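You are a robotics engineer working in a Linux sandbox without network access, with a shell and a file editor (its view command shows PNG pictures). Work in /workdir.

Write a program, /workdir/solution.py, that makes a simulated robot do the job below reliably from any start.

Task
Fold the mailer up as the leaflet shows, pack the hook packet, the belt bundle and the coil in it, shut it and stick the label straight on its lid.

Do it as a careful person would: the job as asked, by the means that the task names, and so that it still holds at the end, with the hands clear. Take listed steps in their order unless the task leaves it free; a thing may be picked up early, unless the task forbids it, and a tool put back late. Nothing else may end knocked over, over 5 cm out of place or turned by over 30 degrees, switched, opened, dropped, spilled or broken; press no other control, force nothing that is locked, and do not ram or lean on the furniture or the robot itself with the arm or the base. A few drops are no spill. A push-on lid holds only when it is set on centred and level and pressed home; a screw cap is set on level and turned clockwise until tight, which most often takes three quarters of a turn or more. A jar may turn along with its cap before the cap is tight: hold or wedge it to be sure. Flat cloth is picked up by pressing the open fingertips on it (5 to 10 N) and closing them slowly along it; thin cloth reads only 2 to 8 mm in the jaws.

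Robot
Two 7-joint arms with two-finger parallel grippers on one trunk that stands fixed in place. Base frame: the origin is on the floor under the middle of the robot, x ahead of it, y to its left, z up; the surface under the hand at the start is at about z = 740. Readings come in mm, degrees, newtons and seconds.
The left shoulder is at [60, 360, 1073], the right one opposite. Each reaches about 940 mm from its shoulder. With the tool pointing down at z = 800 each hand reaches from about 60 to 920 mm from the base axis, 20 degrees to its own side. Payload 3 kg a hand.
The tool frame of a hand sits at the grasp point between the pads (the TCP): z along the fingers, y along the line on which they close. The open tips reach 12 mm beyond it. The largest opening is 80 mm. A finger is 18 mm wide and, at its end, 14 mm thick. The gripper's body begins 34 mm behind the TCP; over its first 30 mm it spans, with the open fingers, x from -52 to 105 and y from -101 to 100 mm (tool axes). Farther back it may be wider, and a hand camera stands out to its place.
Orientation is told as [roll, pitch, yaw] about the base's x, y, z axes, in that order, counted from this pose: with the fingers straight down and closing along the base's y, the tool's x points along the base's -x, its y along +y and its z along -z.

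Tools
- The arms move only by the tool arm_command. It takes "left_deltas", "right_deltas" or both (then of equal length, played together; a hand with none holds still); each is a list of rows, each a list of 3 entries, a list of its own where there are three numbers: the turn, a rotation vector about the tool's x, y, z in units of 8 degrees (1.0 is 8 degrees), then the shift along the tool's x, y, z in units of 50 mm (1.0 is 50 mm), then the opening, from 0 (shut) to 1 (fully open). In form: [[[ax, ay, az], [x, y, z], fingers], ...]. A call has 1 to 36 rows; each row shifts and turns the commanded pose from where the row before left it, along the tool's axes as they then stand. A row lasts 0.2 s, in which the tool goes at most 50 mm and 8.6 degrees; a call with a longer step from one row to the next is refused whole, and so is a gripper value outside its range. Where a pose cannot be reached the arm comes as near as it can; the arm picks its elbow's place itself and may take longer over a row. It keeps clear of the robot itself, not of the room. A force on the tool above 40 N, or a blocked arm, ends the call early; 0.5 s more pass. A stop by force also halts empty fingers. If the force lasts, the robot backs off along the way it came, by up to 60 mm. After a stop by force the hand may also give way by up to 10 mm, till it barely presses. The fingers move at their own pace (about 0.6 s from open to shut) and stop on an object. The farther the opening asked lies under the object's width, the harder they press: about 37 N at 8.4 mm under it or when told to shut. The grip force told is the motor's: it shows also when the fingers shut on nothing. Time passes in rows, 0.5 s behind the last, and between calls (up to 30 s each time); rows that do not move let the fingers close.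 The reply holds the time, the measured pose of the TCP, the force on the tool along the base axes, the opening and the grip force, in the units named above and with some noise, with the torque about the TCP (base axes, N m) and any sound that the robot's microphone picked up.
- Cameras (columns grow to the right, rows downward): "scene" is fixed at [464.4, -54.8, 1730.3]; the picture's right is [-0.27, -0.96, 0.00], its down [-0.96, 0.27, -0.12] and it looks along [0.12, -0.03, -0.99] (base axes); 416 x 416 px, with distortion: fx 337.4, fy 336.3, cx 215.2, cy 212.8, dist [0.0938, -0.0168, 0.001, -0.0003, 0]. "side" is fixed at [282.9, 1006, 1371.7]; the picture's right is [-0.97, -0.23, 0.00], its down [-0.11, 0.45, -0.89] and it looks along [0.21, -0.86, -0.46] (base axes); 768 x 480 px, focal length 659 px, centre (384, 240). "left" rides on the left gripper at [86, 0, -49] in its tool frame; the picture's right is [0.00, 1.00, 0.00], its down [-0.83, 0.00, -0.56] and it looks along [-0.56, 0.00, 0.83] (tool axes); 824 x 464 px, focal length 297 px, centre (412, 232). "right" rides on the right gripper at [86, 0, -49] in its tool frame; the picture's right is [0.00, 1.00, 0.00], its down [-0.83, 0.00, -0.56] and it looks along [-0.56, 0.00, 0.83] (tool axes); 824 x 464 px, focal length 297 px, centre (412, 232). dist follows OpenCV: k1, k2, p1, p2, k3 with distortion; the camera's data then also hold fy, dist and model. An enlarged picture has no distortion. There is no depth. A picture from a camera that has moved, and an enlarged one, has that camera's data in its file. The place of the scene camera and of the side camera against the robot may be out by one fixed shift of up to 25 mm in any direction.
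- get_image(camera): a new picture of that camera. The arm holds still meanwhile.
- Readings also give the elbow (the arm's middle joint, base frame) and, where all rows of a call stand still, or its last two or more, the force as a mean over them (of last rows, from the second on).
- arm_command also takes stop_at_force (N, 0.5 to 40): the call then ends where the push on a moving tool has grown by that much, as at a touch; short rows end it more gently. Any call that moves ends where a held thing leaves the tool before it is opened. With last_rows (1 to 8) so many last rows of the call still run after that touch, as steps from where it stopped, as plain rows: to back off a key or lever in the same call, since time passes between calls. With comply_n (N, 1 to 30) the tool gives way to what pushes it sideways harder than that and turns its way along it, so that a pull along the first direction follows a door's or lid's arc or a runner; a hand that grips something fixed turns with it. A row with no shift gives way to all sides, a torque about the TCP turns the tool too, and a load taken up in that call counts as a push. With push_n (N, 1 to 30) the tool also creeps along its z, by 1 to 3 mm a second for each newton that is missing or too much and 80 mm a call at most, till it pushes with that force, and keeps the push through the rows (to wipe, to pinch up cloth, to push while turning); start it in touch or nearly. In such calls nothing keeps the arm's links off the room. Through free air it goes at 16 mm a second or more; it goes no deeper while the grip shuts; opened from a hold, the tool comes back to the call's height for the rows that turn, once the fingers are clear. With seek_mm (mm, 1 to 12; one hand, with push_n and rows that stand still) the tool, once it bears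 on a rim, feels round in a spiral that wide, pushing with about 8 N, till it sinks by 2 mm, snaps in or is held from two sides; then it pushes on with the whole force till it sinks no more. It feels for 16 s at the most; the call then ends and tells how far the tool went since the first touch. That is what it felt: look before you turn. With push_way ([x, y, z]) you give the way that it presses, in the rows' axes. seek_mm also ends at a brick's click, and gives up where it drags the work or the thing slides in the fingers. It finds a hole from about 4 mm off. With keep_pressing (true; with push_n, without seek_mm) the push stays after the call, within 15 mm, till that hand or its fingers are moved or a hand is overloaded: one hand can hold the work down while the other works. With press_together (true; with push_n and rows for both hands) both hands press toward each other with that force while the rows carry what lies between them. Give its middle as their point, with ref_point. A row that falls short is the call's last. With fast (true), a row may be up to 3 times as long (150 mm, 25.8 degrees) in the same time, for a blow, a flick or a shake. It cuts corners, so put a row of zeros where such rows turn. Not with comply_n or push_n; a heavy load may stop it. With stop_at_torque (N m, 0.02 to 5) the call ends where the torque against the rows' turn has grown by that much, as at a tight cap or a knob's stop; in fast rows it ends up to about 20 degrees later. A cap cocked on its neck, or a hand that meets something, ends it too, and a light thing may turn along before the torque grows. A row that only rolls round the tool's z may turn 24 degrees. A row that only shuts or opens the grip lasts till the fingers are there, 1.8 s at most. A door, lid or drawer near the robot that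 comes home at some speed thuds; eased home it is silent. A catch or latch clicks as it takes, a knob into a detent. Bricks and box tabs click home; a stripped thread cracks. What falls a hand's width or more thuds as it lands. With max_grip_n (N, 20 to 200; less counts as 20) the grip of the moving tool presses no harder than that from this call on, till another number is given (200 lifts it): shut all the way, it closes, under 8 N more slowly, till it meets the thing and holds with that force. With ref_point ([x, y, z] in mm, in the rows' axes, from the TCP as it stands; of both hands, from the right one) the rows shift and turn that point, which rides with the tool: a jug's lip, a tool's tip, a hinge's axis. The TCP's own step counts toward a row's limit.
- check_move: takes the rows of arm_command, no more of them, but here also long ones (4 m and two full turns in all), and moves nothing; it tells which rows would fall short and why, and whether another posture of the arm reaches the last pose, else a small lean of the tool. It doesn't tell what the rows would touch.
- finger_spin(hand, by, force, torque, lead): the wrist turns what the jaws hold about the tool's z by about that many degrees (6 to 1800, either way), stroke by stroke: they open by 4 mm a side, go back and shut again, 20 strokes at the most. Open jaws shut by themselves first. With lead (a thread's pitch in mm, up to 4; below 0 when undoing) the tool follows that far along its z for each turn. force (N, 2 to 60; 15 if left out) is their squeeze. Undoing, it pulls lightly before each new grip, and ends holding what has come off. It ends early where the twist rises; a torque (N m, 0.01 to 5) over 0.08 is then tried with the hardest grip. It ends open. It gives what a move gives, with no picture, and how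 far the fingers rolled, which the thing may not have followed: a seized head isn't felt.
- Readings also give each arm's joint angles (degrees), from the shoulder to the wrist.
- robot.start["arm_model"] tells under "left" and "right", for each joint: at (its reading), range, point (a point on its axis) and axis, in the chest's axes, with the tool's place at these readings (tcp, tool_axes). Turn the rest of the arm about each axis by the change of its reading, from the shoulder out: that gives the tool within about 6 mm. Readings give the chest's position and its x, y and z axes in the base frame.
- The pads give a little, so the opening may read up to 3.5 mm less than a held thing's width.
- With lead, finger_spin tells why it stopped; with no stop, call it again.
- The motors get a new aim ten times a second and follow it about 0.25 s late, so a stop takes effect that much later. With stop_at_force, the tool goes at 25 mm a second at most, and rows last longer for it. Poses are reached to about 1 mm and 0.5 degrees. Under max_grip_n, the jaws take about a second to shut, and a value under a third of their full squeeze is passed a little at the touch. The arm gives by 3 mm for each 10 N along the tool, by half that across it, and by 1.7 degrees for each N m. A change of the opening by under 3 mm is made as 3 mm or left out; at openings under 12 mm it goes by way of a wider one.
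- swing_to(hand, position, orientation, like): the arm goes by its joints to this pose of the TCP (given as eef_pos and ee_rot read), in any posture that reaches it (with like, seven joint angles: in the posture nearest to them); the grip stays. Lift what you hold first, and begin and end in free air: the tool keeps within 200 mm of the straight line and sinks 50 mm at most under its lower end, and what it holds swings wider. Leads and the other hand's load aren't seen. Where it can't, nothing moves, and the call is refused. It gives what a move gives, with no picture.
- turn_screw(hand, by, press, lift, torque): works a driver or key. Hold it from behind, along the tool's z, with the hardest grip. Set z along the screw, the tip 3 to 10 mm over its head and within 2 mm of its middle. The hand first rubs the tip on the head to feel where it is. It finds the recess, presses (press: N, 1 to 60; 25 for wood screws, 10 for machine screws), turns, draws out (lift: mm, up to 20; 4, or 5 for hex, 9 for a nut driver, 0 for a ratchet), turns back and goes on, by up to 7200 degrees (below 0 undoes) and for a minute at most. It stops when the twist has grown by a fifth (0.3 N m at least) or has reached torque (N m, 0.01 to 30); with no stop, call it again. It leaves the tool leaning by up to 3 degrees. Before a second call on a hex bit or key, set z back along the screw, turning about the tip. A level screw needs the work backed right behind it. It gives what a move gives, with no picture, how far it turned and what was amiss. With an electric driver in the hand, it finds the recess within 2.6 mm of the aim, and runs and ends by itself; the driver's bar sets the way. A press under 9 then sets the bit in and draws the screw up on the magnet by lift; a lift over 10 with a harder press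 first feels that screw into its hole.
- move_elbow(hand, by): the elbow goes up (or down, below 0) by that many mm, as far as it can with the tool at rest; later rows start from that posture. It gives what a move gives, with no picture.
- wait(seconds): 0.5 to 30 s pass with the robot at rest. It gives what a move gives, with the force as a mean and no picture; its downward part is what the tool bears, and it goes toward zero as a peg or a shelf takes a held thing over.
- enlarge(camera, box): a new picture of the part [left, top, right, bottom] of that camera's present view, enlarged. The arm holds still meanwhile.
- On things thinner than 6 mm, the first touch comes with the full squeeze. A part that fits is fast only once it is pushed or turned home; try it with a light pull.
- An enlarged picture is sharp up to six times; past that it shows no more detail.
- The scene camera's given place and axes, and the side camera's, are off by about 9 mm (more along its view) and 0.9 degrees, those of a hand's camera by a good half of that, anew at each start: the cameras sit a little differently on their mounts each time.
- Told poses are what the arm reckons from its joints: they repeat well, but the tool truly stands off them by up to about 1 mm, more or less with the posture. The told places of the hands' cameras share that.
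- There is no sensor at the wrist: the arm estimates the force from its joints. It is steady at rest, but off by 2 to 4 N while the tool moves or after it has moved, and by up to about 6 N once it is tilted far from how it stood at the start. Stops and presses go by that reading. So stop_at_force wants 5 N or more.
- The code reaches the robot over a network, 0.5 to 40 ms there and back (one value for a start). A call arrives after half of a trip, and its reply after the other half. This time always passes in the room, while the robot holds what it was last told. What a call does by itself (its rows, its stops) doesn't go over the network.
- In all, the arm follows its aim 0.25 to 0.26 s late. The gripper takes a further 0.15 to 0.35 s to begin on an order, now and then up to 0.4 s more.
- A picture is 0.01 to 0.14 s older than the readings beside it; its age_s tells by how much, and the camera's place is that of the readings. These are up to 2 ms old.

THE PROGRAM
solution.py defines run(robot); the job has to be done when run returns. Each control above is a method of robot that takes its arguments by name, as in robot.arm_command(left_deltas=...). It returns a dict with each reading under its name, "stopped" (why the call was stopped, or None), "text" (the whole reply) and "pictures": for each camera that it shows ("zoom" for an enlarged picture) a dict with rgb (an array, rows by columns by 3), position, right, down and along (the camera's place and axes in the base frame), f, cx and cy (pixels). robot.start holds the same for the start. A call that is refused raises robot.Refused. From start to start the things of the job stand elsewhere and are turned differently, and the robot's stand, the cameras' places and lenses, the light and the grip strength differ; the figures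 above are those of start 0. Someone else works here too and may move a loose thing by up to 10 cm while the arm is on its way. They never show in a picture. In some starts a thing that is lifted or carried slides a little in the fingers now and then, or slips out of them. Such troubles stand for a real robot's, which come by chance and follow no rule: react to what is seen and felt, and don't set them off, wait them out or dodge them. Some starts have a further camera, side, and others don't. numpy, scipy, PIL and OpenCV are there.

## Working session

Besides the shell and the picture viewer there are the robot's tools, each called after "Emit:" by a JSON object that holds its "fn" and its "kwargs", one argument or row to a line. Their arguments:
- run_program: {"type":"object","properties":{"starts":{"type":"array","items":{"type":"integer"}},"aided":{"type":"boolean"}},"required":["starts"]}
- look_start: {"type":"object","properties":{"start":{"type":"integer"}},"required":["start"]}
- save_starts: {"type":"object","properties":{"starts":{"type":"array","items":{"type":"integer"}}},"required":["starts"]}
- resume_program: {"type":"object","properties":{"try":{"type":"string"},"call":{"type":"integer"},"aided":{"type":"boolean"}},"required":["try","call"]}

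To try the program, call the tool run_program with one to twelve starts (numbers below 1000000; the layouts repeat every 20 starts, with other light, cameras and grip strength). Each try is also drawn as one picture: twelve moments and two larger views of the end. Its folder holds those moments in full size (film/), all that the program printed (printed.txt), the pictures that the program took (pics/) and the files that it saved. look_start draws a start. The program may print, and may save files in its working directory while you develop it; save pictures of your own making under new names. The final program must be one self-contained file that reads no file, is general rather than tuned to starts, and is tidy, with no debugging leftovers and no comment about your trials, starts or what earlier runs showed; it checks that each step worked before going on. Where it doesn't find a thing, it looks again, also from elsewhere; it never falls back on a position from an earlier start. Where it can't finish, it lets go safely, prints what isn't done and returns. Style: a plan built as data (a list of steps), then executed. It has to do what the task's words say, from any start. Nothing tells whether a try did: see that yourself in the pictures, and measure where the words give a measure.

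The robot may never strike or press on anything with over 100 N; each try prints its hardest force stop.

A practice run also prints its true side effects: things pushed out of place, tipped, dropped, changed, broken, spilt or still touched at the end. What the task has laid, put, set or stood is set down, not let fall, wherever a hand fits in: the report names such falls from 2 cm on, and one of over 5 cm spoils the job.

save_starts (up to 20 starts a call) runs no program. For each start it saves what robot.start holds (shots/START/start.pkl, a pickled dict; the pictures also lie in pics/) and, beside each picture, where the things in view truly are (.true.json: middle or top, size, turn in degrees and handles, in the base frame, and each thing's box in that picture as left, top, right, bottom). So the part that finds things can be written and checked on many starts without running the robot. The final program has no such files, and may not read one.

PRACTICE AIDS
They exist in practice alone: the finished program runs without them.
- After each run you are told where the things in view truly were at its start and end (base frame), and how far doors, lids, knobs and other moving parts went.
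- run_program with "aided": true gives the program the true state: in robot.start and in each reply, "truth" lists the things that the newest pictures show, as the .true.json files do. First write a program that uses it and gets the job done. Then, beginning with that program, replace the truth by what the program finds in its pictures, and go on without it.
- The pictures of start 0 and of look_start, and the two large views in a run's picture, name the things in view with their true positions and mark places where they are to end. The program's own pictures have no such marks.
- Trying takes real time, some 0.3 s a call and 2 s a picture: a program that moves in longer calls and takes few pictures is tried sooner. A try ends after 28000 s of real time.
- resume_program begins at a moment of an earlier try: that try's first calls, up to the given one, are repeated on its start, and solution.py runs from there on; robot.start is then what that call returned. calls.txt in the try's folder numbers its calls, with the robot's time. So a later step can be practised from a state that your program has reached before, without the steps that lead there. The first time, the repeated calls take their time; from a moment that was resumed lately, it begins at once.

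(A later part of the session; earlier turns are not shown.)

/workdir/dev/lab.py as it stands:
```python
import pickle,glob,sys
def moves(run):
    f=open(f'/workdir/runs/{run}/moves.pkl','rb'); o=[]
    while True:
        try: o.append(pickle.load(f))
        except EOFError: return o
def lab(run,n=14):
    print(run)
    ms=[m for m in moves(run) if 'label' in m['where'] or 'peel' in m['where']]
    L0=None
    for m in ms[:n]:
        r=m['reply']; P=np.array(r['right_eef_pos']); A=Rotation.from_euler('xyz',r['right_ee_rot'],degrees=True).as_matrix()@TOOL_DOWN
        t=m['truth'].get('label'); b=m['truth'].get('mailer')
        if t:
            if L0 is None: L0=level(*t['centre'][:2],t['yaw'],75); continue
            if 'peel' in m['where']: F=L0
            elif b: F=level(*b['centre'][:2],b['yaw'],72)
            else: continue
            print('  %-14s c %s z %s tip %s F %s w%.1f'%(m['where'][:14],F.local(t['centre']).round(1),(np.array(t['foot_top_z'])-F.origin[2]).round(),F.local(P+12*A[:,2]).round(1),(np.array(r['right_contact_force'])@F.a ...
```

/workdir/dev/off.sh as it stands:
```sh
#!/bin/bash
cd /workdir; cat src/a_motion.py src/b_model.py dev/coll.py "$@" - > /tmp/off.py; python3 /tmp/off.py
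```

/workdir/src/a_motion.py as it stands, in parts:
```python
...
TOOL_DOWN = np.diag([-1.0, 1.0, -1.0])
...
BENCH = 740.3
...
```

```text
truly, at the start (base frame, mm): mailer middle [588.0, 100.0, 741.0], turned -68.0 degrees; hook packet middle [556.0, 401.0, 748.0], turned -132.0 degrees; mailer inside top [591.0, 101.0, 743.0], turned -68.0 degrees; belt bundle middle [451.0, 482.0, 748.0], turned -175.0 degrees; coil middle [659.0, 426.0, 748.0], turned 76.0 degrees; label middle [487.0, -352.0, 815.0], turned -81.0 degrees; mailer left inner wall middle [509.0, 298.0, 741.0], turned to 0.0 degrees (shut 90.0, open 0.0); mailer front wall middle [506.0, 67.0, 741.0], turned to 0.0 degrees (shut 90.0, open 0.0); mailer right front ear middle [552.0, -48.0, 741.0], turned to -0.0 degrees (shut 90.0, open 0.0); mailer left wall top middle [523.0, 263.0, 741.0], turned to 0.0 degrees (shut 90.0, open 0.0); mailer right outer wall middle [639.0, -29.0, 741.0], turned to -0.0 degrees (shut 90.0, open 0.0); mailer left outer wall middle [537.0, 228.0, 741.0], turned to -0.0 degrees (shut 90.0, open 0.0); mailer left front ear middle [461.0, 183.0, 741.0], turned to -0.0 degrees (shut 90.0, open 0.0); mailer right wall top middle [653.0, -64.0, 741.0], turned to 0.0 degrees (shut 90.0, open 0.0); mailer right inner wall middle [666.0, -98.0, 741.0], turned to 0.0 degrees (shut 90.0, open 0.0); mailer left back ear middle [623.0, 247.0, 741.0], turned to 0.0 degrees (shut 90.0, open 0.0)
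truly, at the end (base frame, mm): mailer middle [454.0, -12.0, 741.0], turned -92.0 degrees; hook packet middle [454.0, -12.0, 751.0], turned -2.0 degrees; mailer inside top [458.0, -12.0, 743.0], turned -92.0 degrees; belt bundle middle [453.0, -65.0, 751.0], turned -131.0 degrees; coil middle [457.0, 42.0, 751.0], turned 120.0 degrees; label middle [453.0, -32.0, 810.0], turned -92.0 degrees; mailer lid middle [454.0, -12.0, 808.0], turned to 91.5 degrees (shut 90.0, open 0.0); mailer right wall top middle [450.0, -112.0, 811.0], turned to 80.6 degrees (shut 90.0, open 0.0); mailer left wall top middle [458.0, 89.0, 811.0], turned to 85.2 degrees (shut 90.0, open 0.0); mailer back wall middle [507.0, -14.0, 776.0], turned to 91.0 degrees (shut 90.0, open 0.0); mailer right lid wing middle [452.0, -102.0, 783.0], turned to 92.4 degrees (shut 90.0, open 0.0); mailer front wall middle [399.0, -9.0, 776.0], turned to 89.3 degrees (shut 90.0, open 0.0); mailer tuck flap middle [402.0, -9.0, 775.0], turned to 88.1 degrees (shut 90.0, open 0.0); mailer right inner wall middle [450.0, -108.0, 778.0], turned to 98.7 degrees (shut 90.0, open 0.0); mailer right outer wall middle [450.0, -115.0, 776.0], turned to 89.7 degrees (shut 90.0, open 0.0); mailer right front ear middle [419.0, -110.0, 775.0], turned to 89.5 degrees (shut 90.0, open 0.0)
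truly, parts that move: mailer left inner wall turns from 90 (shut) to 0 (open) degrees: 0 at the start, 0 to 106.7 on the way, 94.2 at the end; mailer front wall turns from 90 (shut) to 0 (open) degrees: 0 at the start, 0 to 127.3 on the way, 89.3 at the end; mailer right front ear turns from 90 (shut) to 0 (open) degrees: -0 at the start, -0 to 162.3 on the way, 89.5 at the end; mailer left wall top turns from 90 (shut) to 0 (open) degrees: 0 at the start, 0 to 99.2 on the way, 85.2 at the end; mailer right outer wall turns from 90 (shut) to 0 (open) degrees: -0 at the start, -3.5 to 90.4 on the way, 89.7 at the end; mailer left outer wall turns from 90 (shut) to 0 (open) degrees: -0 at the start, -0.8 to 90.4 on the way, 89.6 at the end; mailer left front ear turns from 90 (shut) to 0 (open) degrees: -0 at the start, -0 to 162.9 on the way, 89.5 at the end; mailer right wall top turns from 90 (shut) to 0 (open) degrees: 0 at the start, -0.6 to 99.3 on the way, 80.6 at the end
ok to step 19

start 113: the program ran to its end; ended at 977 s after 391 calls; force stops 0; side effects: none; picture: runs/092_start113/film.png
truly, at the start (base frame, mm): mailer middle [554.0, 146.0, 741.0], turned -156.0 degrees; hook packet middle [369.0, 350.0, 748.0], turned -36.0 degrees; mailer inside top [556.0, 143.0, 743.0], turned -156.0 degrees; belt bundle middle [297.0, 188.0, 748.0], turned 166.0 degrees; coil middle [526.0, 366.0, 748.0], turned -145.0 degrees; label middle [576.0, -378.0, 815.0], turned -102.0 degrees; mailer left front ear middle [633.0, 276.0, 741.0], turned to -0.0 degrees (shut 90.0, open 0.0); mailer front wall middle [519.0, 227.0, 741.0], turned to 0.0 degrees (shut 90.0, open 0.0); mailer lid middle [625.0, -14.0, 741.0], turned to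 -0.0 degrees (shut 90.0, open 0.0); mailer tuck flap middle [658.0, -91.0, 741.0], turned to -0.0 degrees (shut 90.0, open 0.0); mailer back wall middle [590.0, 65.0, 741.0], turned to -0.0 degrees (shut 90.0, open 0.0); mailer left lid wing middle [732.0, 33.0, 741.0], turned to 0.0 degrees (shut 90.0, open 0.0); mailer right lid wing middle [517.0, -61.0, 741.0], turned to 0.0 degrees (shut 90.0, open 0.0); leaflet middle [887.0, -31.0, 873.0], turned -94.0 degrees; mailer right front ear middle [406.0, 176.0, 741.0], turned to -0.0 degrees (shut 90.0, open 0.0); mailer left back ear middle [703.0, 116.0, 741.0], turned to 0.0 degrees (shut 90.0, open 0.0)
truly, at the end (base frame, mm): mailer middle [451.0, -14.0, 741.0], turned -94.0 degrees; hook packet middle [453.0, -16.0, 751.0], turned -4.0 degrees; mailer inside top [455.0, -14.0, 743.0], turned -94.0 degrees; belt bundle middle [448.0, -68.0, 751.0], turned -150.0 degrees; coil middle [456.0, 39.0, 751.0], turned -105.0 degrees; label middle [450.0, -33.0, 810.0], turned -94.0 degrees; mailer lid middle [452.0, -14.0, 808.0], turned to 91.5 degrees (shut 90.0, open 0.0); mailer right wall top middle [444.0, -114.0, 811.0], turned to 83.2 degrees (shut 90.0, open 0.0); mailer left wall top middle [459.0, 86.0, 811.0], turned to 86.3 degrees (shut 90.0, open 0.0); mailer right lid wing middle [447.0, -103.0, 783.0], turned to 94.7 degrees (shut 90.0, open 0.0); mailer back wall middle [505.0, -17.0, 776.0], turned to 91.0 degrees (shut 90.0, open 0.0); mailer front wall middle [397.0, -10.0, 776.0], turned to 89.3 degrees (shut 90.0, open 0.0); mailer tuck flap middle [400.0, -10.0, 775.0], turned to 88.1 degrees (shut 90.0, open 0.0); mailer right inner wall middle [444.0, -110.0, 777.0], turned to 96.2 degrees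 (shut 90.0, open 0.0); mailer right outer wall middle [444.0, -117.0, 776.0], turned to 89.6 degrees (shut 90.0, open 0.0); mailer right front ear middle [414.0, -111.0, 775.0], turned to 89.5 degrees (shut 90.0, open 0.0)
truly, parts that move: mailer left front ear turns from 90 (shut) to 0 (open) degrees: -0 at the start, -0 to 163.4 on the way, 89.5 at the end; mailer front wall turns from 90 (shut) to 0 (open) degrees: 0 at the start, 0 to 126.7 on the way, 89.3 at the end; mailer lid turns from 90 (shut) to 0 (open) degrees: -0 at the start, -42 to 91.5 on the way, 91.5 at the end; mailer tuck flap turns from 90 (shut) to 0 (open) degrees: -0 at the start, -0.5 to 126.7 on the way, 88.1 at the end; mailer back wall turns from 90 (shut) to 0 (open) degrees: -0 at the start, -0.8 to 91.1 on the way, 91 at the end; mailer left lid wing turns from 90 (shut) to 0 (open) degrees: 0 at the start, -1.9 to 160.9 on the way, 93.5 at the end; mailer right lid wing turns from 90 (shut) to 0 (open) degrees: 0 at the start, 0 to 162.4 on the way, 94.7 at the end; mailer right front ear turns from 90 (shut) to 0 (open) degrees: -0 at the start, -0.3 to 160.4 on the way, 89.5 at the end
Trouble at 'move the loose things aside': stopped in row 1 (left hand): the arm was blocked (arm near the robot's body); the commanded pose is now the measured one
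ok to step 19

start 114: the program ran to its end; ended at 990 s after 385 calls; force stops 0; side effects: none; picture: runs/092_start114/film.png
truly, at the start (base frame, mm): mailer middle [604.0, -8.0, 741.0], turned 156.0 degrees; hook packet middle [704.0, 199.0, 748.0], turned -134.0 degrees; mailer inside top [602.0, -11.0, 743.0], turned 156.0 degrees; belt bundle middle [597.0, 343.0, 748.0], turned 29.0 degrees; coil middle [433.0, 246.0, 748.0], turned 62.0 degrees; label middle [431.0, -438.0, 815.0], turned -127.0 degrees; mailer left lid wing middle [640.0, -215.0, 741.0], turned to 0.0 degrees (shut 90.0, open 0.0); mailer lid middle [532.0, -168.0, 741.0], turned to -0.0 degrees (shut 90.0, open 0.0); mailer tuck flap middle [499.0, -244.0, 741.0], turned to -0.0 degrees (shut 90.0, open 0.0); mailer left back ear middle [681.0, -138.0, 741.0], turned to 0.0 degrees (shut 90.0, open 0.0); mailer back wall middle [568.0, -89.0, 741.0], turned to -0.0 degrees (shut 90.0, open 0.0); mailer right front ear middle [526.0, 122.0, 741.0], turned to -0.0 degrees (shut 90.0, open 0.0); mailer right lid wing middle [425.0, -120.0, 741.0], turned to 0.0 degrees (shut 90.0, open 0.0); mailer left outer wall middle [730.0, -64.0, 741.0], turned to -0.0 degrees (shut 90.0, open 0.0); label feeder middle [461.0, -461.0, 777.0], turned -127.0 degrees; mailer left wall top middle [764.0, -79.0, 741.0], turned to 0.0 degrees (shut 90.0, open 0.0)
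truly, at the end (base frame, mm): mailer middle [465.0, -13.0, 741.0], turned -92.0 degrees; hook packet middle [465.0, -17.0, 751.0], turned -2.0 degrees; mailer inside top [469.0, -13.0, 743.0], turned -92.0 degrees; belt bundle middle [464.0, -70.0, 751.0], turned 73.0 degrees; coil middle [466.0, 39.0, 751.0], turned 103.0 degrees; label middle [465.0, -34.0, 810.0], turned -92.0 degrees; mailer lid middle [466.0, -13.0, 808.0], turned to 91.5 degrees (shut 90.0, open 0.0); mailer right wall top middle [462.0, -113.0, 811.0], turned to 83.7 degrees (shut 90.0, open 0.0); mailer left wall top middle [469.0, 87.0, 811.0], turned to 85.6 degrees (shut 90.0, open 0.0); mailer right lid wing middle [464.0, -104.0, 783.0], turned to 93.3 degrees (shut 90.0, open 0.0); mailer back wall middle [519.0, -15.0, 776.0], turned to 91.0 degrees (shut 90.0, open 0.0); mailer front wall middle [411.0, -11.0, 776.0], turned to 89.4 degrees (shut 90.0, open 0.0); mailer tuck flap middle [414.0, -11.0, 775.0], turned to 88.1 degrees (shut 90.0, open 0.0); mailer right inner wall middle [462.0, -109.0, 777.0], turned to 95.7 degrees (shut 90.0, open 0.0); mailer right outer wall middle [461.0, -117.0, 776.0], turned to 89.6 degrees (shut 90.0, open 0.0); mailer right front ear middle [431.0, -112.0, 775.0], turned to 89.5 degrees (shut 90.0, open 0.0)
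truly, parts that move: mailer left lid wing turns from 90 (shut) to 0 (open) degrees: 0 at the start, -1.8 to 163.1 on the way, 94.4 at the end; mailer lid turns from 90 (shut) to 0 (open) degrees: -0 at the start, -42.3 to 91.5 on the way, 91.5 at the end; mailer tuck flap turns from 90 (shut) to 0 (open) degrees: -0 at the start, -0.6 to 126.1 on the way, 88.1 at the end; mailer left back ear turns from 90 (shut) to 0 (open) degrees: 0 at the start, -60.8 to 147.3 on the way, 89.5 at the end; mailer back wall turns from 90 (shut) to 0 (open) degrees: -0 at the start, -0.3 to 91.1 on the way, 91 at the end; mailer right front ear turns from 90 (shut) to 0 (open) degrees: -0 at the start, -0 to 161.1 on the way, 89.5 at the end; mailer right lid wing turns from 90 (shut) to 0 (open) degrees: 0 at the start, -0.3 to 158.9 on the way, 93.3 at the end; mailer left outer wall turns from 90 (shut) to 0 (open) degrees: -0 at the start, -0.8 to 90.3 on the way, 89.6 at the end
ok to step 19

start 116: the program ran to its end; ended at 973 s after 387 calls; force stops 1, the hardest at 40 N; side effects: none; picture: runs/092_start116/film.png
truly, at the start (base frame, mm): mailer middle [545.0, -76.0, 741.0], turned -48.0 degrees; hook packet middle [800.0, 319.0, 748.0], turned -174.0 degrees; mailer inside top [548.0, -74.0, 743.0], turned -48.0 degrees; belt bundle middle [548.0, 352.0, 748.0], turned 126.0 degrees; coil middle [490.0, 163.0, 748.0], turned -12.0 degrees; label middle [498.0, -383.0, 815.0], turned -110.0 degrees; mailer left inner wall middle [402.0, 83.0, 741.0], turned to -0.0 degrees (shut 90.0, open 0.0); mailer left lid wing middle [597.0, 128.0, 741.0], turned to 0.0 degrees (shut 90.0, open 0.0); mailer left back ear middle [527.0, 74.0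, 741.0], turned to 0.0 degrees (shut 90.0, open 0.0); mailer left wall top middle [427.0, 55.0, 741.0], turned to -0.0 degrees (shut 90.0, open 0.0); mailer right outer wall middle [637.0, -179.0, 741.0], turned to -0.0 degrees (shut 90.0, open 0.0); mailer right front ear middle [562.0, -227.0, 741.0], turned to -0.0 degrees (shut 90.0, open 0.0); mailer front wall middle [479.0, -135.0, 741.0], turned to 0.0 degrees (shut 90.0, open 0.0); mailer right wall top middle [662.0, -207.0, 741.0], turned to 0.0 degrees (shut 90.0, open 0.0); mailer left outer wall middle [453.0, 27.0, 741.0], turned to -0.0 degrees (shut 90.0, open 0.0); mailer right back ear middle [692.0, -110.0, 741.0], turned to 0.0 degrees (shut 90.0, open 0.0)
truly, at the end (base frame, mm): mailer middle [467.0, -11.0, 741.0], turned -92.0 degrees; hook packet middle [464.0, -14.0, 751.0], turned 178.0 degrees; mailer inside top [471.0, -11.0, 743.0], turned -92.0 degrees; belt bundle middle [464.0, -68.0, 751.0], turned 167.0 degrees; coil middle [468.0, 41.0, 751.0], turned 32.0 degrees; label middle [469.0, -32.0, 810.0], turned -92.0 degrees; mailer lid middle [467.0, -11.0, 808.0], turned to 91.3 degrees (shut 90.0, open 0.0); mailer right wall top middle [462.0, -111.0, 811.0], turned to 82.7 degrees (shut 90.0, open 0.0); mailer left wall top middle [471.0, 89.0, 811.0], turned to 84.4 degrees (shut 90.0, open 0.0); mailer right lid wing middle [465.0, -102.0, 783.0], turned to 92.0 degrees (shut 90.0, open 0.0); mailer back wall middle [520.0, -13.0, 776.0], turned to 91.0 degrees (shut 90.0, open 0.0); mailer tuck flap middle [416.0, -9.0, 775.0], turned to 88.3 degrees (shut 90.0, open 0.0); mailer front wall middle [413.0, -8.0, 776.0], turned to 89.4 degrees (shut 90.0, open 0.0); mailer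 right inner wall middle [463.0, -107.0, 777.0], turned to 96.7 degrees (shut 90.0, open 0.0); mailer right outer wall middle [462.0, -114.0, 776.0], turned to 89.6 degrees (shut 90.0, open 0.0); mailer right front ear middle [432.0, -109.0, 775.0], turned to 89.5 degrees (shut 90.0, open 0.0)
truly, parts that move: mailer left inner wall turns from 90 (shut) to 0 (open) degrees: -0 at the start, -0.2 to 101.2 on the way, 94.9 at the end; mailer left lid wing turns from 90 (shut) to 0 (open) degrees: 0 at the start, -1 to 158.5 on the way, 93.9 at the end; mailer left back ear turns from 90 (shut) to 0 (open) degrees: 0 at the start, -66 to 151 on the way, 89.5 at the end; mailer left wall top turns from 90 (shut) to 0 (open) degrees: -0 at the start, -0.2 to 99.2 on the way, 84.4 at the end; mailer right outer wall turns from 90 (shut) to 0 (open) degrees: -0 at the start, -3 to 90.3 on the way, 89.6 at the end; mailer right front ear turns from 90 (shut) to 0 (open) degrees: -0 at the start, -1.1 to 161.9 on the way, 89.5 at the end; mailer front wall turns from 90 (shut) to 0 (open) degrees: 0 at the start, 0 to 126.3 on the way, 89.4 at the end; mailer right wall top turns from 90 (shut) to 0 (open) degrees: 0 at the start, -0.5 to 99.3 on the way, 82.7 at the end
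ok to step 19

start 117: the program ran to its end; ended at 931 s after 364 calls; force stops 1, the hardest at 40 N; side effects: none; picture: runs/092_start117/film.png
truly, at the start (base frame, mm): mailer middle [413.0, 147.0, 741.0], turned -130.0 degrees; hook packet middle [489.0, 439.0, 748.0], turned 76.0 degrees; mailer inside top [416.0, 144.0, 743.0], turned -130.0 degrees; belt bundle middle [378.0, 376.0, 748.0], turned -79.0 degrees; coil middle [666.0, 202.0, 748.0], turned -170.0 degrees; label middle [619.0, -325.0, 815.0], turned -67.0 degrees; mailer lid middle [547.0, 34.0, 741.0], turned to -0.0 degrees (shut 90.0, open 0.0); mailer right lid wing middle [471.0, -56.0, 741.0], turned to 0.0 degrees (shut 90.0, open 0.0); mailer tuck flap middle [611.0, -20.0, 741.0], turned to -0.0 degrees (shut 90.0, open 0.0); mailer back wall middle [481.0, 90.0, 741.0], turned to -0.0 degrees (shut 90.0, open 0.0); mailer right back ear middle [400.0, -4.0, 741.0], turned to 0.0 degrees (shut 90.0, open 0.0); mailer left lid wing middle [623.0, 124.0, 741.0], turned to 0.0 degrees (shut 90.0, open 0.0); mailer left back ear middle [560.0, 185.0, 741.0], turned to 0.0 degrees (shut 90.0, open 0.0); mailer left front ear middle [427.0, 298.0, 741.0], turned to -0.0 degrees (shut 90.0, open 0.0); mailer right outer wall middle [324.0, 41.0, 741.0], turned to -0.0 degrees (shut 90.0, open 0.0); mailer left inner wall middle [551.0, 310.0, 741.0], turned to 0.0 degrees (shut 90.0, open 0.0)
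truly, at the end (base frame, mm): mailer middle [447.0, -13.0, 741.0], turned -92.0 degrees; hook packet middle [448.0, -15.0, 751.0], turned 178.0 degrees; mailer inside top [451.0, -13.0, 743.0], turned -92.0 degrees; belt bundle middle [446.0, -68.0, 751.0], turned -36.0 degrees; coil middle [447.0, 38.0, 751.0], turned -127.0 degrees; label middle [449.0, -32.0, 810.0], turned -93.0 degrees; mailer lid middle [448.0, -13.0, 808.0], turned to 91.5 degrees (shut 90.0, open 0.0); mailer right wall top middle [443.0, -113.0, 811.0], turned to 83.5 degrees (shut 90.0, open 0.0); mailer left wall top middle [452.0, 87.0, 811.0], turned to 86.4 degrees (shut 90.0, open 0.0); mailer back wall middle [501.0, -15.0, 776.0], turned to 91.0 degrees (shut 90.0, open 0.0); mailer right lid wing middle [445.0, -103.0, 783.0], turned to 92.7 degrees (shut 90.0, open 0.0); mailer front wall middle [393.0, -10.0, 776.0], turned to 89.3 degrees (shut 90.0, open 0.0); mailer tuck flap middle [396.0, -10.0, 775.0], turned to 88.1 degrees (shut 90.0, open 0.0); mailer right inner wall middle [443.0, -109.0, 777.0], turned to 95.9 degrees (shut 90.0, open 0.0); mailer right outer wall middle [443.0, -116.0, 776.0], turned to 89.6 degrees (shut 90.0, open 0.0); mailer right front ear middle [413.0, -111.0, 775.0], turned to 89.5 degrees (shut 90.0, open 0.0)
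truly, parts that move: mailer lid turns from 90 (shut) to 0 (open) degrees: -0 at the start, -42.7 to 91.5 on the way, 91.5 at the end; mailer right lid wing turns from 90 (shut) to 0 (open) degrees: 0 at the start, 0 to 157.6 on the way, 92.7 at the end; mailer tuck flap turns from 90 (shut) to 0 (open) degrees: -0 at the start, -0 to 134.4 on the way, 88.1 at the end; mailer back wall turns from 90 (shut) to 0 (open) degrees: -0 at the start, -0.5 to 91.2 on the way, 91 at the end; mailer right back ear turns from 90 (shut) to 0 (open) degrees: 0 at the start, -64.2 to 148 on the way, 89.5 at the end; mailer left lid wing turns from 90 (shut) to 0 (open) degrees: 0 at the start, -1.9 to 159.7 on the way, 94 at the end; mailer left back ear turns from 90 (shut) to 0 (open) degrees: 0 at the start, -64.2 to 151.8 on the way, 89.5 at the end; mailer left front ear turns from 90 (shut) to 0 (open) degrees: -0 at the start, -0.3 to 161.8 on the way, 89.5 at the end
ok to step 19

start 119: the program ran to its end; ended at 952 s after 386 calls; force stops 0; side effects: none; picture: runs/092_start119/film.png
truly, at the start (base frame, mm): mailer middle [523.0, -183.0, 741.0], turned -68.0 degrees; hook packet middle [551.0, 220.0, 748.0], turned -56.0 degrees; mailer inside top [527.0, -182.0, 743.0], turned -68.0 degrees; belt bundle middle [562.0, 104.0, 748.0], turned -146.0 degrees; coil middle [437.0, 148.0, 748.0], turned -70.0 degrees; label middle [535.0, -510.0, 815.0], turned -81.0 degrees; mailer right front ear middle [489.0, -331.0, 741.0], turned to -0.0 degrees (shut 90.0, open 0.0); mailer front wall middle [441.0, -216.0, 741.0], turned to 0.0 degrees (shut 90.0, open 0.0); mailer right outer wall middle [575.0, -311.0, 741.0], turned to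 -0.0 degrees (shut 90.0, open 0.0); mailer right wall top middle [589.0, -346.0, 741.0], turned to 0.0 degrees (shut 90.0, open 0.0); mailer left inner wall middle [444.0, 14.0, 741.0], turned to 0.0 degrees (shut 90.0, open 0.0); mailer right inner wall middle [603.0, -381.0, 741.0], turned to 0.0 degrees (shut 90.0, open 0.0); mailer left front ear middle [396.0, -101.0, 741.0], turned to -0.0 degrees (shut 90.0, open 0.0); mailer left back ear middle [558.0, -36.0, 741.0], turned to 0.0 degrees (shut 90.0, open 0.0); mailer left lid wing middle [642.0, -9.0, 741.0], turned to 0.0 degrees (shut 90.0, open 0.0); mailer left wall top middle [458.0, -20.0, 741.0], turned to 0.0 degrees (shut 90.0, open 0.0)
truly, at the end (base frame, mm): mailer middle [452.0, -13.0, 741.0], turned -92.0 degrees; hook packet middle [454.0, -16.0, 751.0], turned -1.0 degrees; mailer inside top [456.0, -13.0, 743.0], turned -92.0 degrees; belt bundle middle [452.0, -68.0, 751.0], turned -102.0 degrees; coil middle [452.0, 40.0, 751.0], turned -26.0 degrees; label middle [453.0, -33.0, 810.0], turned -92.0 degrees; mailer lid middle [453.0, -13.0, 808.0], turned to 91.5 degrees (shut 90.0, open 0.0); mailer right wall top middle [449.0, -113.0, 811.0], turned to 85.8 degrees (shut 90.0, open 0.0); mailer left wall top middle [455.0, 87.0, 811.0], turned to 84.5 degrees (shut 90.0, open 0.0); mailer right lid wing middle [451.0, -103.0, 783.0], turned to 93.4 degrees (shut 90.0, open 0.0); mailer back wall middle [506.0, -14.0, 776.0], turned to 91.1 degrees (shut 90.0, open 0.0); mailer front wall middle [398.0, -11.0, 776.0], turned to 89.3 degrees (shut 90.0, open 0.0); mailer tuck flap middle [401.0, -11.0, 775.0], turned to 88.2 degrees (shut 90.0, open 0.0); mailer right inner wall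 middle [449.0, -109.0, 777.0], turned to 93.6 degrees (shut 90.0, open 0.0); mailer right outer wall middle [449.0, -116.0, 776.0], turned to 89.6 degrees (shut 90.0, open 0.0); mailer right front ear middle [419.0, -112.0, 775.0], turned to 89.5 degrees (shut 90.0, open 0.0)
truly, parts that move: mailer right front ear turns from 90 (shut) to 0 (open) degrees: -0 at the start, -0 to 162.3 on the way, 89.5 at the end; mailer front wall turns from 90 (shut) to 0 (open) degrees: 0 at the start, 0 to 126.1 on the way, 89.3 at the end; mailer right outer wall turns from 90 (shut) to 0 (open) degrees: -0 at the start, -5.8 to 90.4 on the way, 89.6 at the end; mailer right wall top turns from 90 (shut) to 0 (open) degrees: 0 at the start, -0.7 to 99.2 on the way, 85.8 at the end; mailer left inner wall turns from 90 (shut) to 0 (open) degrees: 0 at the start, 0 to 107.5 on the way, 94.9 at the end; mailer right inner wall turns from 90 (shut) to 0 (open) degrees: 0 at the start, 0 to 109.6 on the way, 93.6 at the end; mailer left front ear turns from 90 (shut) to 0 (open) degrees: -0 at the start, -0.4 to 162.3 on the way, 89.5 at the end; mailer left back ear turns from 90 (shut) to 0 (open) degrees: 0 at the start, -65.7 to 141.9 on the way, 89.5 at the end
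ok to step 19
```

```bash
cd /workdir; dev/L 092_start111 3 130 190 | sed -E 's/J\[[^]]*\] ?//g' | grep -v "^   J" | grep -v "^ *[0-9]* [0-9.]*  [LR]\["| cut -c1-170; grep "^edge" runs/092_start111/log.txt
```

```text
== 3 fold the front wall up
 54 129.2 lift_front:1303/fold_front L[0,0,1] w0.0 R[0,1,2] w79.5 >384,190,742 y-90 t0 
 55 130.3 lift_front:1304/fold_front R[-1,0,1] w79.5 >384,190,742 y-90 t0 
 56 135.2 lift_front:1306/fold_front L[7,2,0] w0.0 m3 R[-7,-3,1] w79.9 m2 >381,190,742 y-89 t0 
 57 137.1 lift_front:1313/fold_front R[-2,0,-1] w79.9 >381,190,766 y-89 t11 ba=4 li=5 fl=2
 58 139.7 lift_front:1315/fold_front L[-1,-1,0] w0.0 m41 R[0,1,1] w79.5 m36 >446,183,769 y-88 t10  stopped in row 10 (left hand): 40N
 59 141.8 lift_front:1315/fold_front L[-1,0,0] w0.0 R[1,2,1] w79.5 >488,180,770 y-87 t10 li=3
 60 143.5 lift_front:1316/fold_front R[-1,2,2] w79.5 >492,174,767 y-86 t9 
 61 149.0 lift_front:1317/fold_front R[1,2,1] w3.7 >493,163,761 y-84 t9 fr=6
 62 152.8 lift_front:1318/fold_front L[0,-2,-1] w0.0 >493,162,761 y-84 t9 
 63 155.1 fold_front:1334 R[0,1,0] w0.0 m55 >549,152,742 y-87 t0 fr=0 ba=-0 stopped in row 10 (right hand): the held thing left the tool
!! Trouble at 'fold the front wall up': stopped in row 10 (right hand): the held thing left the tool
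 64 157.1 let_go:968 R[0,0,1] w30.0 >549,152,742 y-87 t0 
 65 159.4 let_go:970 R[0,1,1] w30.0 >549,152,742 y-87 t0 
 66 161.9 views:909/look L[0,0,-1] w79.9 R[-1,1,1] w79.9 >549,152,742 y-87 t0 
LOOK True [0.22, 0.22, 0.98, 0.98] 8.4s at [549.4, 151.5, -87.0] off [0.4, -0.5, 0.0] tilt 0 | fr 1/0 | true li=4
 71 175.5 slide_blank:1083/fold_front L[0,0,1] w0.0 R[0,0,0] w0.0 >549,152,742 y-87 t0 
 74 178.5 slide_blank:1087/fold_front L[1,1,0] w0.0 R[-2,0,1] w0.0 >549,152,742 y-87 t0 
 75 183.3 slide_blank:1091/fold_front L[1,0,-1] w0.0 R[0,1,0] w0.0 >384,188,742 y-87 t0 
 76 185.0 slide_blank:1093/fold_front L[0,1,-2] w0.0 R[0,1,1] w0.0 >384,188,742 y-87 t0 
 77 187.3 views:909/look L[0,0,0] w79.9 R[-2,0,0] w79.9 >384,188,742 y-87 t0 
LOOK True [0.97] 0.7s at [384.1, 188.0, -86.4] off [0.1, 0.0, 0.6] tilt 0 |  | true li=4
 82 193.9 slide_blank:1083/fold_front L[1,-1,0] w0.0 R[0,0,1] w0.0 >384,188,742 y-87 t0 
 85 197.0 slide_blank:1087/fold_front L[1,0,0] w0.0 R[1,2,1] w0.0 >384,188,742 y-87 t0 
 86 199.1 slide_blank:1091/fold_front L[0,2,-2] w0.0 R[0,0,-1] w0.0 >383,190,742 y-89 t0 
 87 200.8 slide_blank:1093/fold_front L[0,1,-2] w0.0 R[0,1,0] w0.0 >383,190,742 y-89 t0 
 88 203.2 views:909/look L[1,1,-1] w79.9 R[1,0,0] w79.5 >383,190,742 y-89 t0 
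LOOK True [0.97] 0.7s at [383.3, 190.0, -89.0] off [0.3, 0.0, 0.0] tilt 0 |  | true li=4
 93 210.2 lift_front:1303/fold_front L[0,0,1] w0.0 R[0,0,2] w79.5 >383,190,742 y-89 t0 li=-0
 94 211.3 lift_front:1304/fold_front R[0,1,1] w79.5 >383,190,742 y-89 t0 
 95 216.2 lift_front:1306/fold_front L[6,2,0] w0.0 m3 R[-6,-2,-1] w79.9 m3 >380,190,742 y-89 t0 
 96 218.3 lift_front:1313/fold_front R[-3,0,1] w79.9 >380,190,767 y-89 t11 ba=4 li=4
 97 221.1 lift_front:1315/fold_front L[1,0,0] w10.0 m30 R[0,1,0] w79.9 m26 >456,182,771 y-89 t10  stopped in row 12 (left hand): 40N
 98 222.6 lift_front:1315/fold_front L[0,0,1] w0.0 m17 R[1,1,0] w79.5 m14 >471,180,772 y-88 t10 li=2 stopped in row 6 (left hand): 40N
 99 224.0 lift_front:1315/fold_front L[0,0,0] w0.0 R[-1,1,1] w79.9 >487,180,771 y-88 t10 
100 225.7 lift_front:1316/fold_front R[-1,2,2] w79.9 >491,174,769 y-86 t9 
101 231.2 lift_front:1317/fold_front R[1,1,1] w5.2 >489,167,754 y-84 t10 fr=12 ba=7
102 235.0 lift_front:1318/fold_front L[1,0,-1] w0.0 >489,167,754 y-84 t10 
103 240.2 fold_front:1334 R[-1,1,1] w0.0 m2 >571,162,742 y-88 t0 fr=26 ba=0 stopped in row 24 (right hand): the held thing left the tool
!! Trouble at 'fold the front wall up': stopped in row 24 (right hand): the held thing left the tool
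104 241.9 let_go:968 R[-2,1,2] w30.0 >571,162,742 y-88 t0 
105 244.2 let_go:970 R[-1,1,1] w30.0 >571,162,742 y-88 t0 
106 246.8 views:909/look L[0,0,0] w79.9 R[0,1,0] w79.5 >571,162,742 y-88 t0 
LOOK True [0.17, 0.17, 0.99, 0.99] 8.5s at [571.7, 161.5, -87.6] off [0.7, -0.5, 0.4] tilt 0 | fr 23/26 | true fr=26 li=3
111 262.2 slide_blank:1083/fold_front L[0,2,0] w0.0 R[0,0,1] w0.0 >571,162,742 y-88 t0 
114 265.4 slide_blank:1087/fold_front L[1,0,0] w0.0 R[0,0,1] w0.0 >571,162,742 y-88 t0 
115 270.5 slide_blank:1091/fold_front L[1,1,-1] w0.0 R[0,0,0] w0.0 >385,188,741 y-87 t0 
116 272.3 slide_blank:1093/fold_front L[0,0,-1] w0.0 R[0,1,0] w0.0 m2 >384,188,741 y-87 t0 
117 273.2 slide_blank:1093/fold_front R[0,1,0] w0.0 m2 >384,188,741 y-87 t0 
118 274.1 slide_blank:1093/fold_front R[0,1,0] w0.0 >384,188,741 y-87 t0 
119 276.4 views:909/look L[0,0,-2] w79.5 R[-1,0,1] w79.9 >384,188,741 y-87 t0 
LOOK True [0.93] 0.8s at [384.5, 188.1, -86.7] off [0.5, 0.1, 0.3] tilt 0 |  | true fr=24 li=3
124 283.1 slide_blank:1083/fold_front L[-1,0,0] w0.0 R[-1,1,2] w0.0 >384,188,741 y-87 t0 
127 286.2 slide_blank:1087/fold_front L[1,0,0] w0.0 R[0,-1,1] w0.0 >384,188,741 y-87 t0 
128 288.4 slide_blank:1091/fold_front L[-1,0,0] w0.0 R[0,-1,0] w0.0 >383,190,742 y-89 t0 
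129 290.1 slide_blank:1093/fold_front L[1,1,-2] w0.0 R[-1,0,0] w0.0 >383,190,742 y-89 t0 
130 292.4 views:909/look L[0,0,-1] w79.9 R[1,0,1] w79.9 >383,190,742 y-89 t0 
LOOK True [0.94] 0.7s at [382.7, 189.8, -89.2] off [-0.3, -0.2, -0.2] tilt 0 |  | true fr=24 li=3
135 299.4 lift_front:1303/fold_front L[0,-1,1] w0.0 R[1,0,2] w79.9 >383,190,742 y-89 t0 li=-0
136 300.5 lift_front:1304/fold_front R[0,1,0] w79.9 >383,190,742 y-89 t0 
137 305.5 lift_front:1306/fold_front L[3,0,2] w0.0 >378,187,742 y-89 t0 
138 306.4 lift_front:1310/fold_front L[0,0,-2] w0.0 >377,187,742 y-89 t0 
139 311.3 lift_front:1306/fold_front L[0,0,0] w0.0 >377,187,742 y-89 t0 
140 312.2 lift_front:1310/fold_front L[0,0,-1] w0.0 >377,187,742 y-89 t0 
141 317.2 lift_front:1306/fold_front L[1,-1,0] w0.0 >377,187,742 y-89 t0 
142 318.1 lift_front:1310/fold_front L[1,-1,-1] w0.0 >377,187,742 y-89 t0 
!! Trouble at 'fold the front wall up': the finger slips over the blank's far edge
143 319.4 let_go:968 R[0,1,2] w79.9 >377,187,742 y-89 t0 
144 321.5 let_go:970 R[0,1,-1] w79.9 m44 >377,187,742 y-89 t0  right hand : row 8 (row 8: the arm would meet the other arm; short by 6.0 mm and 0.0 degrees)
145 323.3 let_go:968 L[1,0,-2] w30.0 >377,187,742 y-89 t0 
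146 325.8 let_go:970 L[1,0,-1] w30.0 >377,187,742 y-89 t0 
147 329.5 views:909/look L[1,1,0] w79.9 R[0,0,0] w79.9 m44 >377,187,742 y-89 t0 
148 330.4 views:909/look R[0,1,0] w79.9 >377,187,742 y-89 t0 
LOOK True [0.93, 0.93] 1.4s at [377.1, 187.0, -88.6] off [0.1, -0.0, 0.4] tilt 0 |  | true fr=24
153 338.0 slide_blank:1083/fold_front L[1,1,-1] w0.0 R[0,0,1] w0.0 >377,187,742 y-89 t0 
156 341.1 slide_blank:1087/fold_front L[0,0,1] w0.0 R[-1,0,0] w0.0 >377,187,742 y-89 t0 
157 343.0 slide_blank:1091/fold_front L[0,0,-1] w0.0 R[0,0,1] w0.0 >380,189,742 y-88 t0 
158 344.7 slide_blank:1093/fold_front L[1,0,-2] w0.0 R[0,1,1] w0.0 >380,189,742 y-88 t0 
159 347.1 views:909/look L[1,0,-2] w79.5 R[0,-1,1] w79.9 >380,189,742 y-88 t0 
LOOK True [0.95] 1.5s at [379.8, 188.5, -87.9] off [-0.2, -0.5, 0.1] tilt 0 |  | true fr=24
!! GAVE UP at fold the front wall up : the check does not hold
edge 271.25 back 895.0 spot (np.int64(490), 190) mount {-1: [-4.7, -1.8, -8.7, -0.3, -0.1, -0.2], 1: [1.5, 1.7, -3.2, 0.3, 0.6, -0.4]}
```

```bash
cd /workdir; grep -H "stopped\|joint .* at its end\|Trouble" runs/092_*/log.txt | grep -v start111 | sed -E 's/J\[[^]]*\] ?//g; s/runs\/092_start//; s/\/log.txt//' | cut -c1-200
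```

```text
100: 58 137.8 lift_front:1315/fold_front L[2,2,0] w0.0 m28 R[1,-1,-1] w80.0 m23 >447,23,767 y-89 t11  stopped in row 7 (left hand): the force on the tool passed its limit at 40 N (the readings are fro
100: 59 140.4 lift_front:1315/fold_front L[0,1,0] w0.0 m6 R[1,-2,-1] w80.0 m4 >471,20,770 y-88 t10 li=3 stopped in row 11 (left hand): the force on the tool passed its limit at 40 N (the readings are 
100:328 805.8 tuck_flap:1641/shut_lid L[2,1,0] w80.0 m49 >461,-11,741 y-90 t0  stopped in row 7 (right hand): the held thing left the tool; the commanded pose is now the measured one
100:329 807.8 tuck_flap:1641/shut_lid L[1,0,0] w80.0 m28 R[2,1,2] w33.1 m2 >461,-11,741 y-90 t0  stopped in row 6 (right hand): the held thing left the tool; the commanded pose is now the measured one
102:329 817.4 leave:335/catch_flap L[1,-2,0] w40.2 >460,-10,741 y-90 t0  stopped in row 4 (right hand): the held thing left the tool; the commanded pose is now the measured one
102:331 819.8 tuck_flap:1640/shut_lid L[2,-2,2] w40.2 m192 >460,-10,741 y-90 t0  stopped in row 1 (right hand): the held thing left the tool; the commanded pose is now the measured one
102:332 821.8 tuck_flap:1640/shut_lid L[1,-3,1] w40.2 m169 R[2,2,1] w33.2 >460,-10,741 y-90 t0  stopped in row 5 (right hand): the held thing left the tool; the commanded pose is now the measured one
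104:321 793.0 tuck_flap:1643/shut_lid R[1,1,0] w31.8 m14 >474,-12,741 y-90 t0 ba=91 li=59 fl=110 Rw=93 stopped in row 18 (right hand): the held thing left the tool; the commanded pose is now the measu
105:195 522.4 lock_side:1511/fold_side L[-1,1,-1] w9.2 m2 >480,40,742 y-90 t0 Lfe=90 Lt=72 Li=108 stopped in row 5 (right hand): the force on the tool passed its limit at 40 N (the readings are from a
105:198 526.9 lock_side:1516/fold_side L[-1,1,0] w9.2 m10 >480,40,742 y-90 t0 Lt=81 Li=99 heard: click, click stopped in row 5 (left hand): the force on the tool passed its limit at 40 N (the readings
105:325 806.2 leave:334/catch_flap L[2,-2,1] w40.3 m6 >459,-11,741 y-90 t0  stopped in row 1 (right hand): the held thing left the tool; the commanded pose is now the measured one
107:212 590.0 fold_side:1537 L[1,-1,0] w23.3 m2 >484,2,742 y-90 t0 Li=61 stopped in row 15 (left hand): the held thing left the tool; the commanded pose is now the measured one
107:344 875.2 catch_flap:1627/tuck_flap R[1,-1,1] w33.3 m2 >464,-12,741 y-90 t0 li=3 fl=125 stopped in row 28 (right hand): the held thing left the tool; the commanded pose is now the measured one
107:345 876.6 catch_flap:1627/tuck_flap L[-1,1,-1] w9.2 m6 R[0,-1,0] w32.9 m2 >464,-12,741 y-90 t0  stopped in row 3 (right hand): the held thing left the tool; the commanded pose is now the measured 
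112: 50 124.6 lift_front:1315/fold_front L[2,-1,1] w10.1 m42 R[1,0,2] w79.9 m37 >485,159,769 y-88 t10  stopped in row 10 (left hand): the force on the tool passed its limit at 40 N (the readings are f
112:326 807.1 catch_flap:1627/tuck_flap R[1,0,4] w33.5 m3 >462,-10,741 y-90 t0 li=1 fl=123 stopped in row 28 (right hand): the held thing left the tool; the commanded pose is now the measured one
112:327 809.0 catch_flap:1627/tuck_flap L[-1,0,2] w9.4 m6 R[0,1,4] w33.5 m2 >461,-10,741 y-90 t0  stopped in row 4 (right hand): the held thing left the tool; the commanded pose is now the measured on
113: 24  67.3 pick:1199/clear_the_way L[0,-1,0] w62.1 m25 >554,146,741 y-156 t0  stopped in row 1 (left hand): the arm was blocked (arm near the robot's body); the commanded pose is now the measured o
113:!! Trouble at 'move the loose things aside': stopped in row 1 (left hand): the arm was blocked (arm near the robot's body); the commanded pose is now the measured one
114:207 562.1 fold_side:1537 L[0,-2,0] w24.4 >481,73,742 y-90 t0 Lfe=93 Li=61 stopped in row 15 (left hand): the held thing left the tool; the commanded pose is now the measured one
116: 59 144.5 lift_front:1315/fold_front L[1,0,0] w3.5 m9 R[0,-1,-2] w80.0 m8 >494,126,768 y-89 t10  stopped in row 11 (left hand): the force on the tool passed its limit at 40 N (the readings are fro
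116:340 841.9 catch_flap:1627/tuck_flap R[1,2,3] w32.2 m3 >466,-10,742 y-90 t0 li=-1 fl=126 stopped in row 25 (right hand): the held thing left the tool; the commanded pose is now the measured one
117: 51 132.8 lift_front:1315/fold_front L[1,1,0] w0.0 m14 R[0,-2,0] w80.1 m12 >463,65,770 y-88 t10 li=3 stopped in row 14 (left hand): the force on the tool passed its limit at 40 N (the readings are
119:346 835.4 tuck_flap:1643/shut_lid R[1,-1,3] w33.1 m54 >460,-10,741 y-90 t0 li=26 stopped in row 7 (right hand): the held thing left the tool; the commanded pose is now the measured one
```

```bash
cd /workdir; dev/off.sh dev/lab.py <<'E'
import os
def low(P,A): return min((P+A@np.array([x,y,12]))[2] for x in (-9,9) for y in (-14,14))-BENCH
for run in sorted(os.path.basename(p) for p in glob.glob('runs/08[46]_*')+glob.glob('runs/092_*')):
    k=0; o=run
    for m in moves(run):
        if 'lift_front' in m['where'] and 'left_deltas' in m['args'] and k<5:
            r=m['reply']; k+=1
            if k<2: continue
            P=np.array(r['left_eef_pos']); A=Rotation.from_euler('xyz',r['left_ee_rot'],degrees=True).as_matrix()@TOOL_DOWN
            za=low(*m['aim'][-1])
            b=m['truth']['mailer']
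            if za<5: o+=' | n%d aim %.1f is %.1f %s x%d y%d yaw%d'%(len(m['args']['left_deltas']),za,low(P,A),'STOP' if r['stopped'] else '',*b['centre'][:2],b['yaw'])
    print(o)
E
```

```text
084_start23 | n20 aim 0.6 is 1.5  x432 y30 yaw-87 | n14 aim 0.6 is 0.8  x466 y27 yaw-89
084_start25 | n20 aim 0.6 is 1.2  x426 y39 yaw-89 | n14 aim 0.6 is 0.4  x475 y37 yaw-89
084_start29 | n20 aim 0.6 is 1.5  x382 y189 yaw-89 | n14 aim 0.6 is 0.5  x502 y186 yaw-89
084_start35 | n20 aim 0.6 is 1.0  x334 y60 yaw-89 | n14 aim 0.6 is 1.1 STOP x431 y54 yaw-89 | n4 aim 0.6 is 1.2  x433 y54 yaw-89
084_start39 | n20 aim 0.6 is 1.2  x429 y0 yaw-89 | n14 aim 0.6 is 1.5  x477 y-4 yaw-89
084_start40 | n20 aim 0.6 is 2.0  x430 y29 yaw-91 | n14 aim 0.6 is 0.3  x475 y27 yaw-89
084_start44 | n20 aim 0.6 is 1.1  x429 y-1 yaw-89 | n14 aim 0.6 is 1.8  x270 y-4 yaw-89
084_start47 | n20 aim 0.6 is 1.9  x483 y3 yaw-90 | n14 aim 0.6 is 0.8  x483 y-4 yaw-89
084_start48 | n20 aim 0.6 is 1.1  x331 y0 yaw-89 | n14 aim 0.6 is 0.9  x476 y-5 yaw-89
084_start50 | n20 aim 0.6 is 0.9  x334 y0 yaw-89 | n14 aim 0.6 is 1.8  x456 y-3 yaw-89
084_start53 | n20 aim 0.6 is 0.8  x332 y9 yaw-89 | n14 aim 0.6 is 1.4  x468 y4 yaw-88
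084_start57 | n20 aim 0.6 is 1.4  x375 y80 yaw-90 | n14 aim 0.6 is 1.2  x477 y74 yaw-89
086_start60 | n20 aim 0.6 is 1.0  x426 y29 yaw-90 | n14 aim 0.6 is 0.7  x477 y27 yaw-89
086_start61 | n20 aim 0.6 is 1.5  x379 y-1 yaw-89 | n14 aim 0.6 is 1.9  x449 y-7 yaw-88
086_start62 | n20 aim 0.6 is 1.6  x329 y180 yaw-89 | n14 aim 0.6 is -0.1  x419 y175 yaw-89
086_start64 | n20 aim 0.6 is 2.3  x433 y0 yaw-91 | n14 aim 0.6 is 1.0  x476 y-3 yaw-89
086_start66 | n20 aim 0.6 is 2.2  x381 y79 yaw-90 | n14 aim 0.6 is 1.4  x476 y75 yaw-89
086_start67 | n20 aim 0.6 is 1.6  x482 y0 yaw-89 | n20 aim 0.0 is 1.2  x481 y0 yaw-89 | n20 aim -0.6 is 1.1  x482 y-1 yaw-89 | n14 aim -0.6 is 1.0  x483 y-5 yaw-89
086_start71 | n20 aim 0.6 is 1.3  x379 y189 yaw-90 | n14 aim 0.6 is 0.9  x486 y187 yaw-89
086_start72 | n20 aim 0.6 is 1.5  x432 y170 yaw-89 | n14 aim 0.6 is 0.4  x526 y167 yaw-89
086_start74 | n20 aim 0.6 is 1.2  x432 y67 yaw-90 | n14 aim 0.6 is 0.3  x477 y65 yaw-89
086_start76 | n20 aim 0.6 is 1.7  x476 y128 yaw-90 | n14 aim 0.6 is 0.3  x500 y124 yaw-89
086_start78 | n20 aim 0.6 is 2.3  x478 y49 yaw-89 | n14 aim 0.6 is 0.9  x480 y48 yaw-89
086_start79 | n20 aim 0.6 is 1.4  x430 y-1 yaw-89 | n14 aim 0.6 is 1.0  x477 y-5 yaw-88
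092_start100 | n22 aim 0.6 is 1.2  x432 y29 yaw-90 | n14 aim 0.6 is 0.8 STOP x447 y23 yaw-89 | n11 aim 0.6 is 0.6 STOP x471 y20 yaw-88 | n4 aim 0.6 is 0.7  x478 y19 yaw-87
092_start102 | n22 aim 0.6 is 1.3  x335 y180 yaw-89 | n14 aim 0.6 is 0.5  x422 y175 yaw-89
092_start104 | n22 aim 0.6 is 0.8  x429 y-1 yaw-90 | n14 aim 0.6 is 0.3  x476 y-4 yaw-89
092_start105 | n22 aim 0.6 is 0.6  x430 y40 yaw-89 | n14 aim 0.6 is 0.6  x476 y37 yaw-89
092_start107 | n22 aim 0.6 is 1.3  x477 y-2 yaw-90 | n14 aim 0.6 is -0.2  x479 y-3 yaw-89
092_start111 | n22 aim 0.6 is 1.2  x381 y190 yaw-89 | n14 aim 0.6 is 0.1 STOP x446 y183 yaw-88 | n8 aim 0.6 is 0.5  x488 y180 yaw-87
092_start112 | n22 aim 0.6 is 0.7  x429 y170 yaw-89 | n14 aim 0.6 is 0.3 STOP x485 y159 yaw-88 | n8 aim 0.6 is 1.1  x529 y157 yaw-88
092_start113 | n22 aim 0.6 is 0.6  x332 y10 yaw-89 | n14 aim 0.6 is 0.2  x465 y7 yaw-89
092_start114 | n22 aim 0.6 is 1.5  x427 y68 yaw-90 | n14 aim 0.6 is 0.1  x477 y67 yaw-89
092_start116 | n22 aim 0.6 is 1.0  x480 y130 yaw-89 | n14 aim 0.6 is 0.0 STOP x494 y126 yaw-89 | n7 aim 0.6 is 0.7  x503 y123 yaw-88
092_start117 | n22 aim 0.6 is 1.2  x381 y68 yaw-89 | n14 aim 0.6 is 0.0 STOP x463 y65 yaw-88 | n4 aim 0.6 is 0.3  x477 y63 yaw-88
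092_start119 | n22 aim 0.6 is 0.8  x431 y0 yaw-89 | n14 aim 0.6 is 0.2  x476 y-3 yaw-89
```

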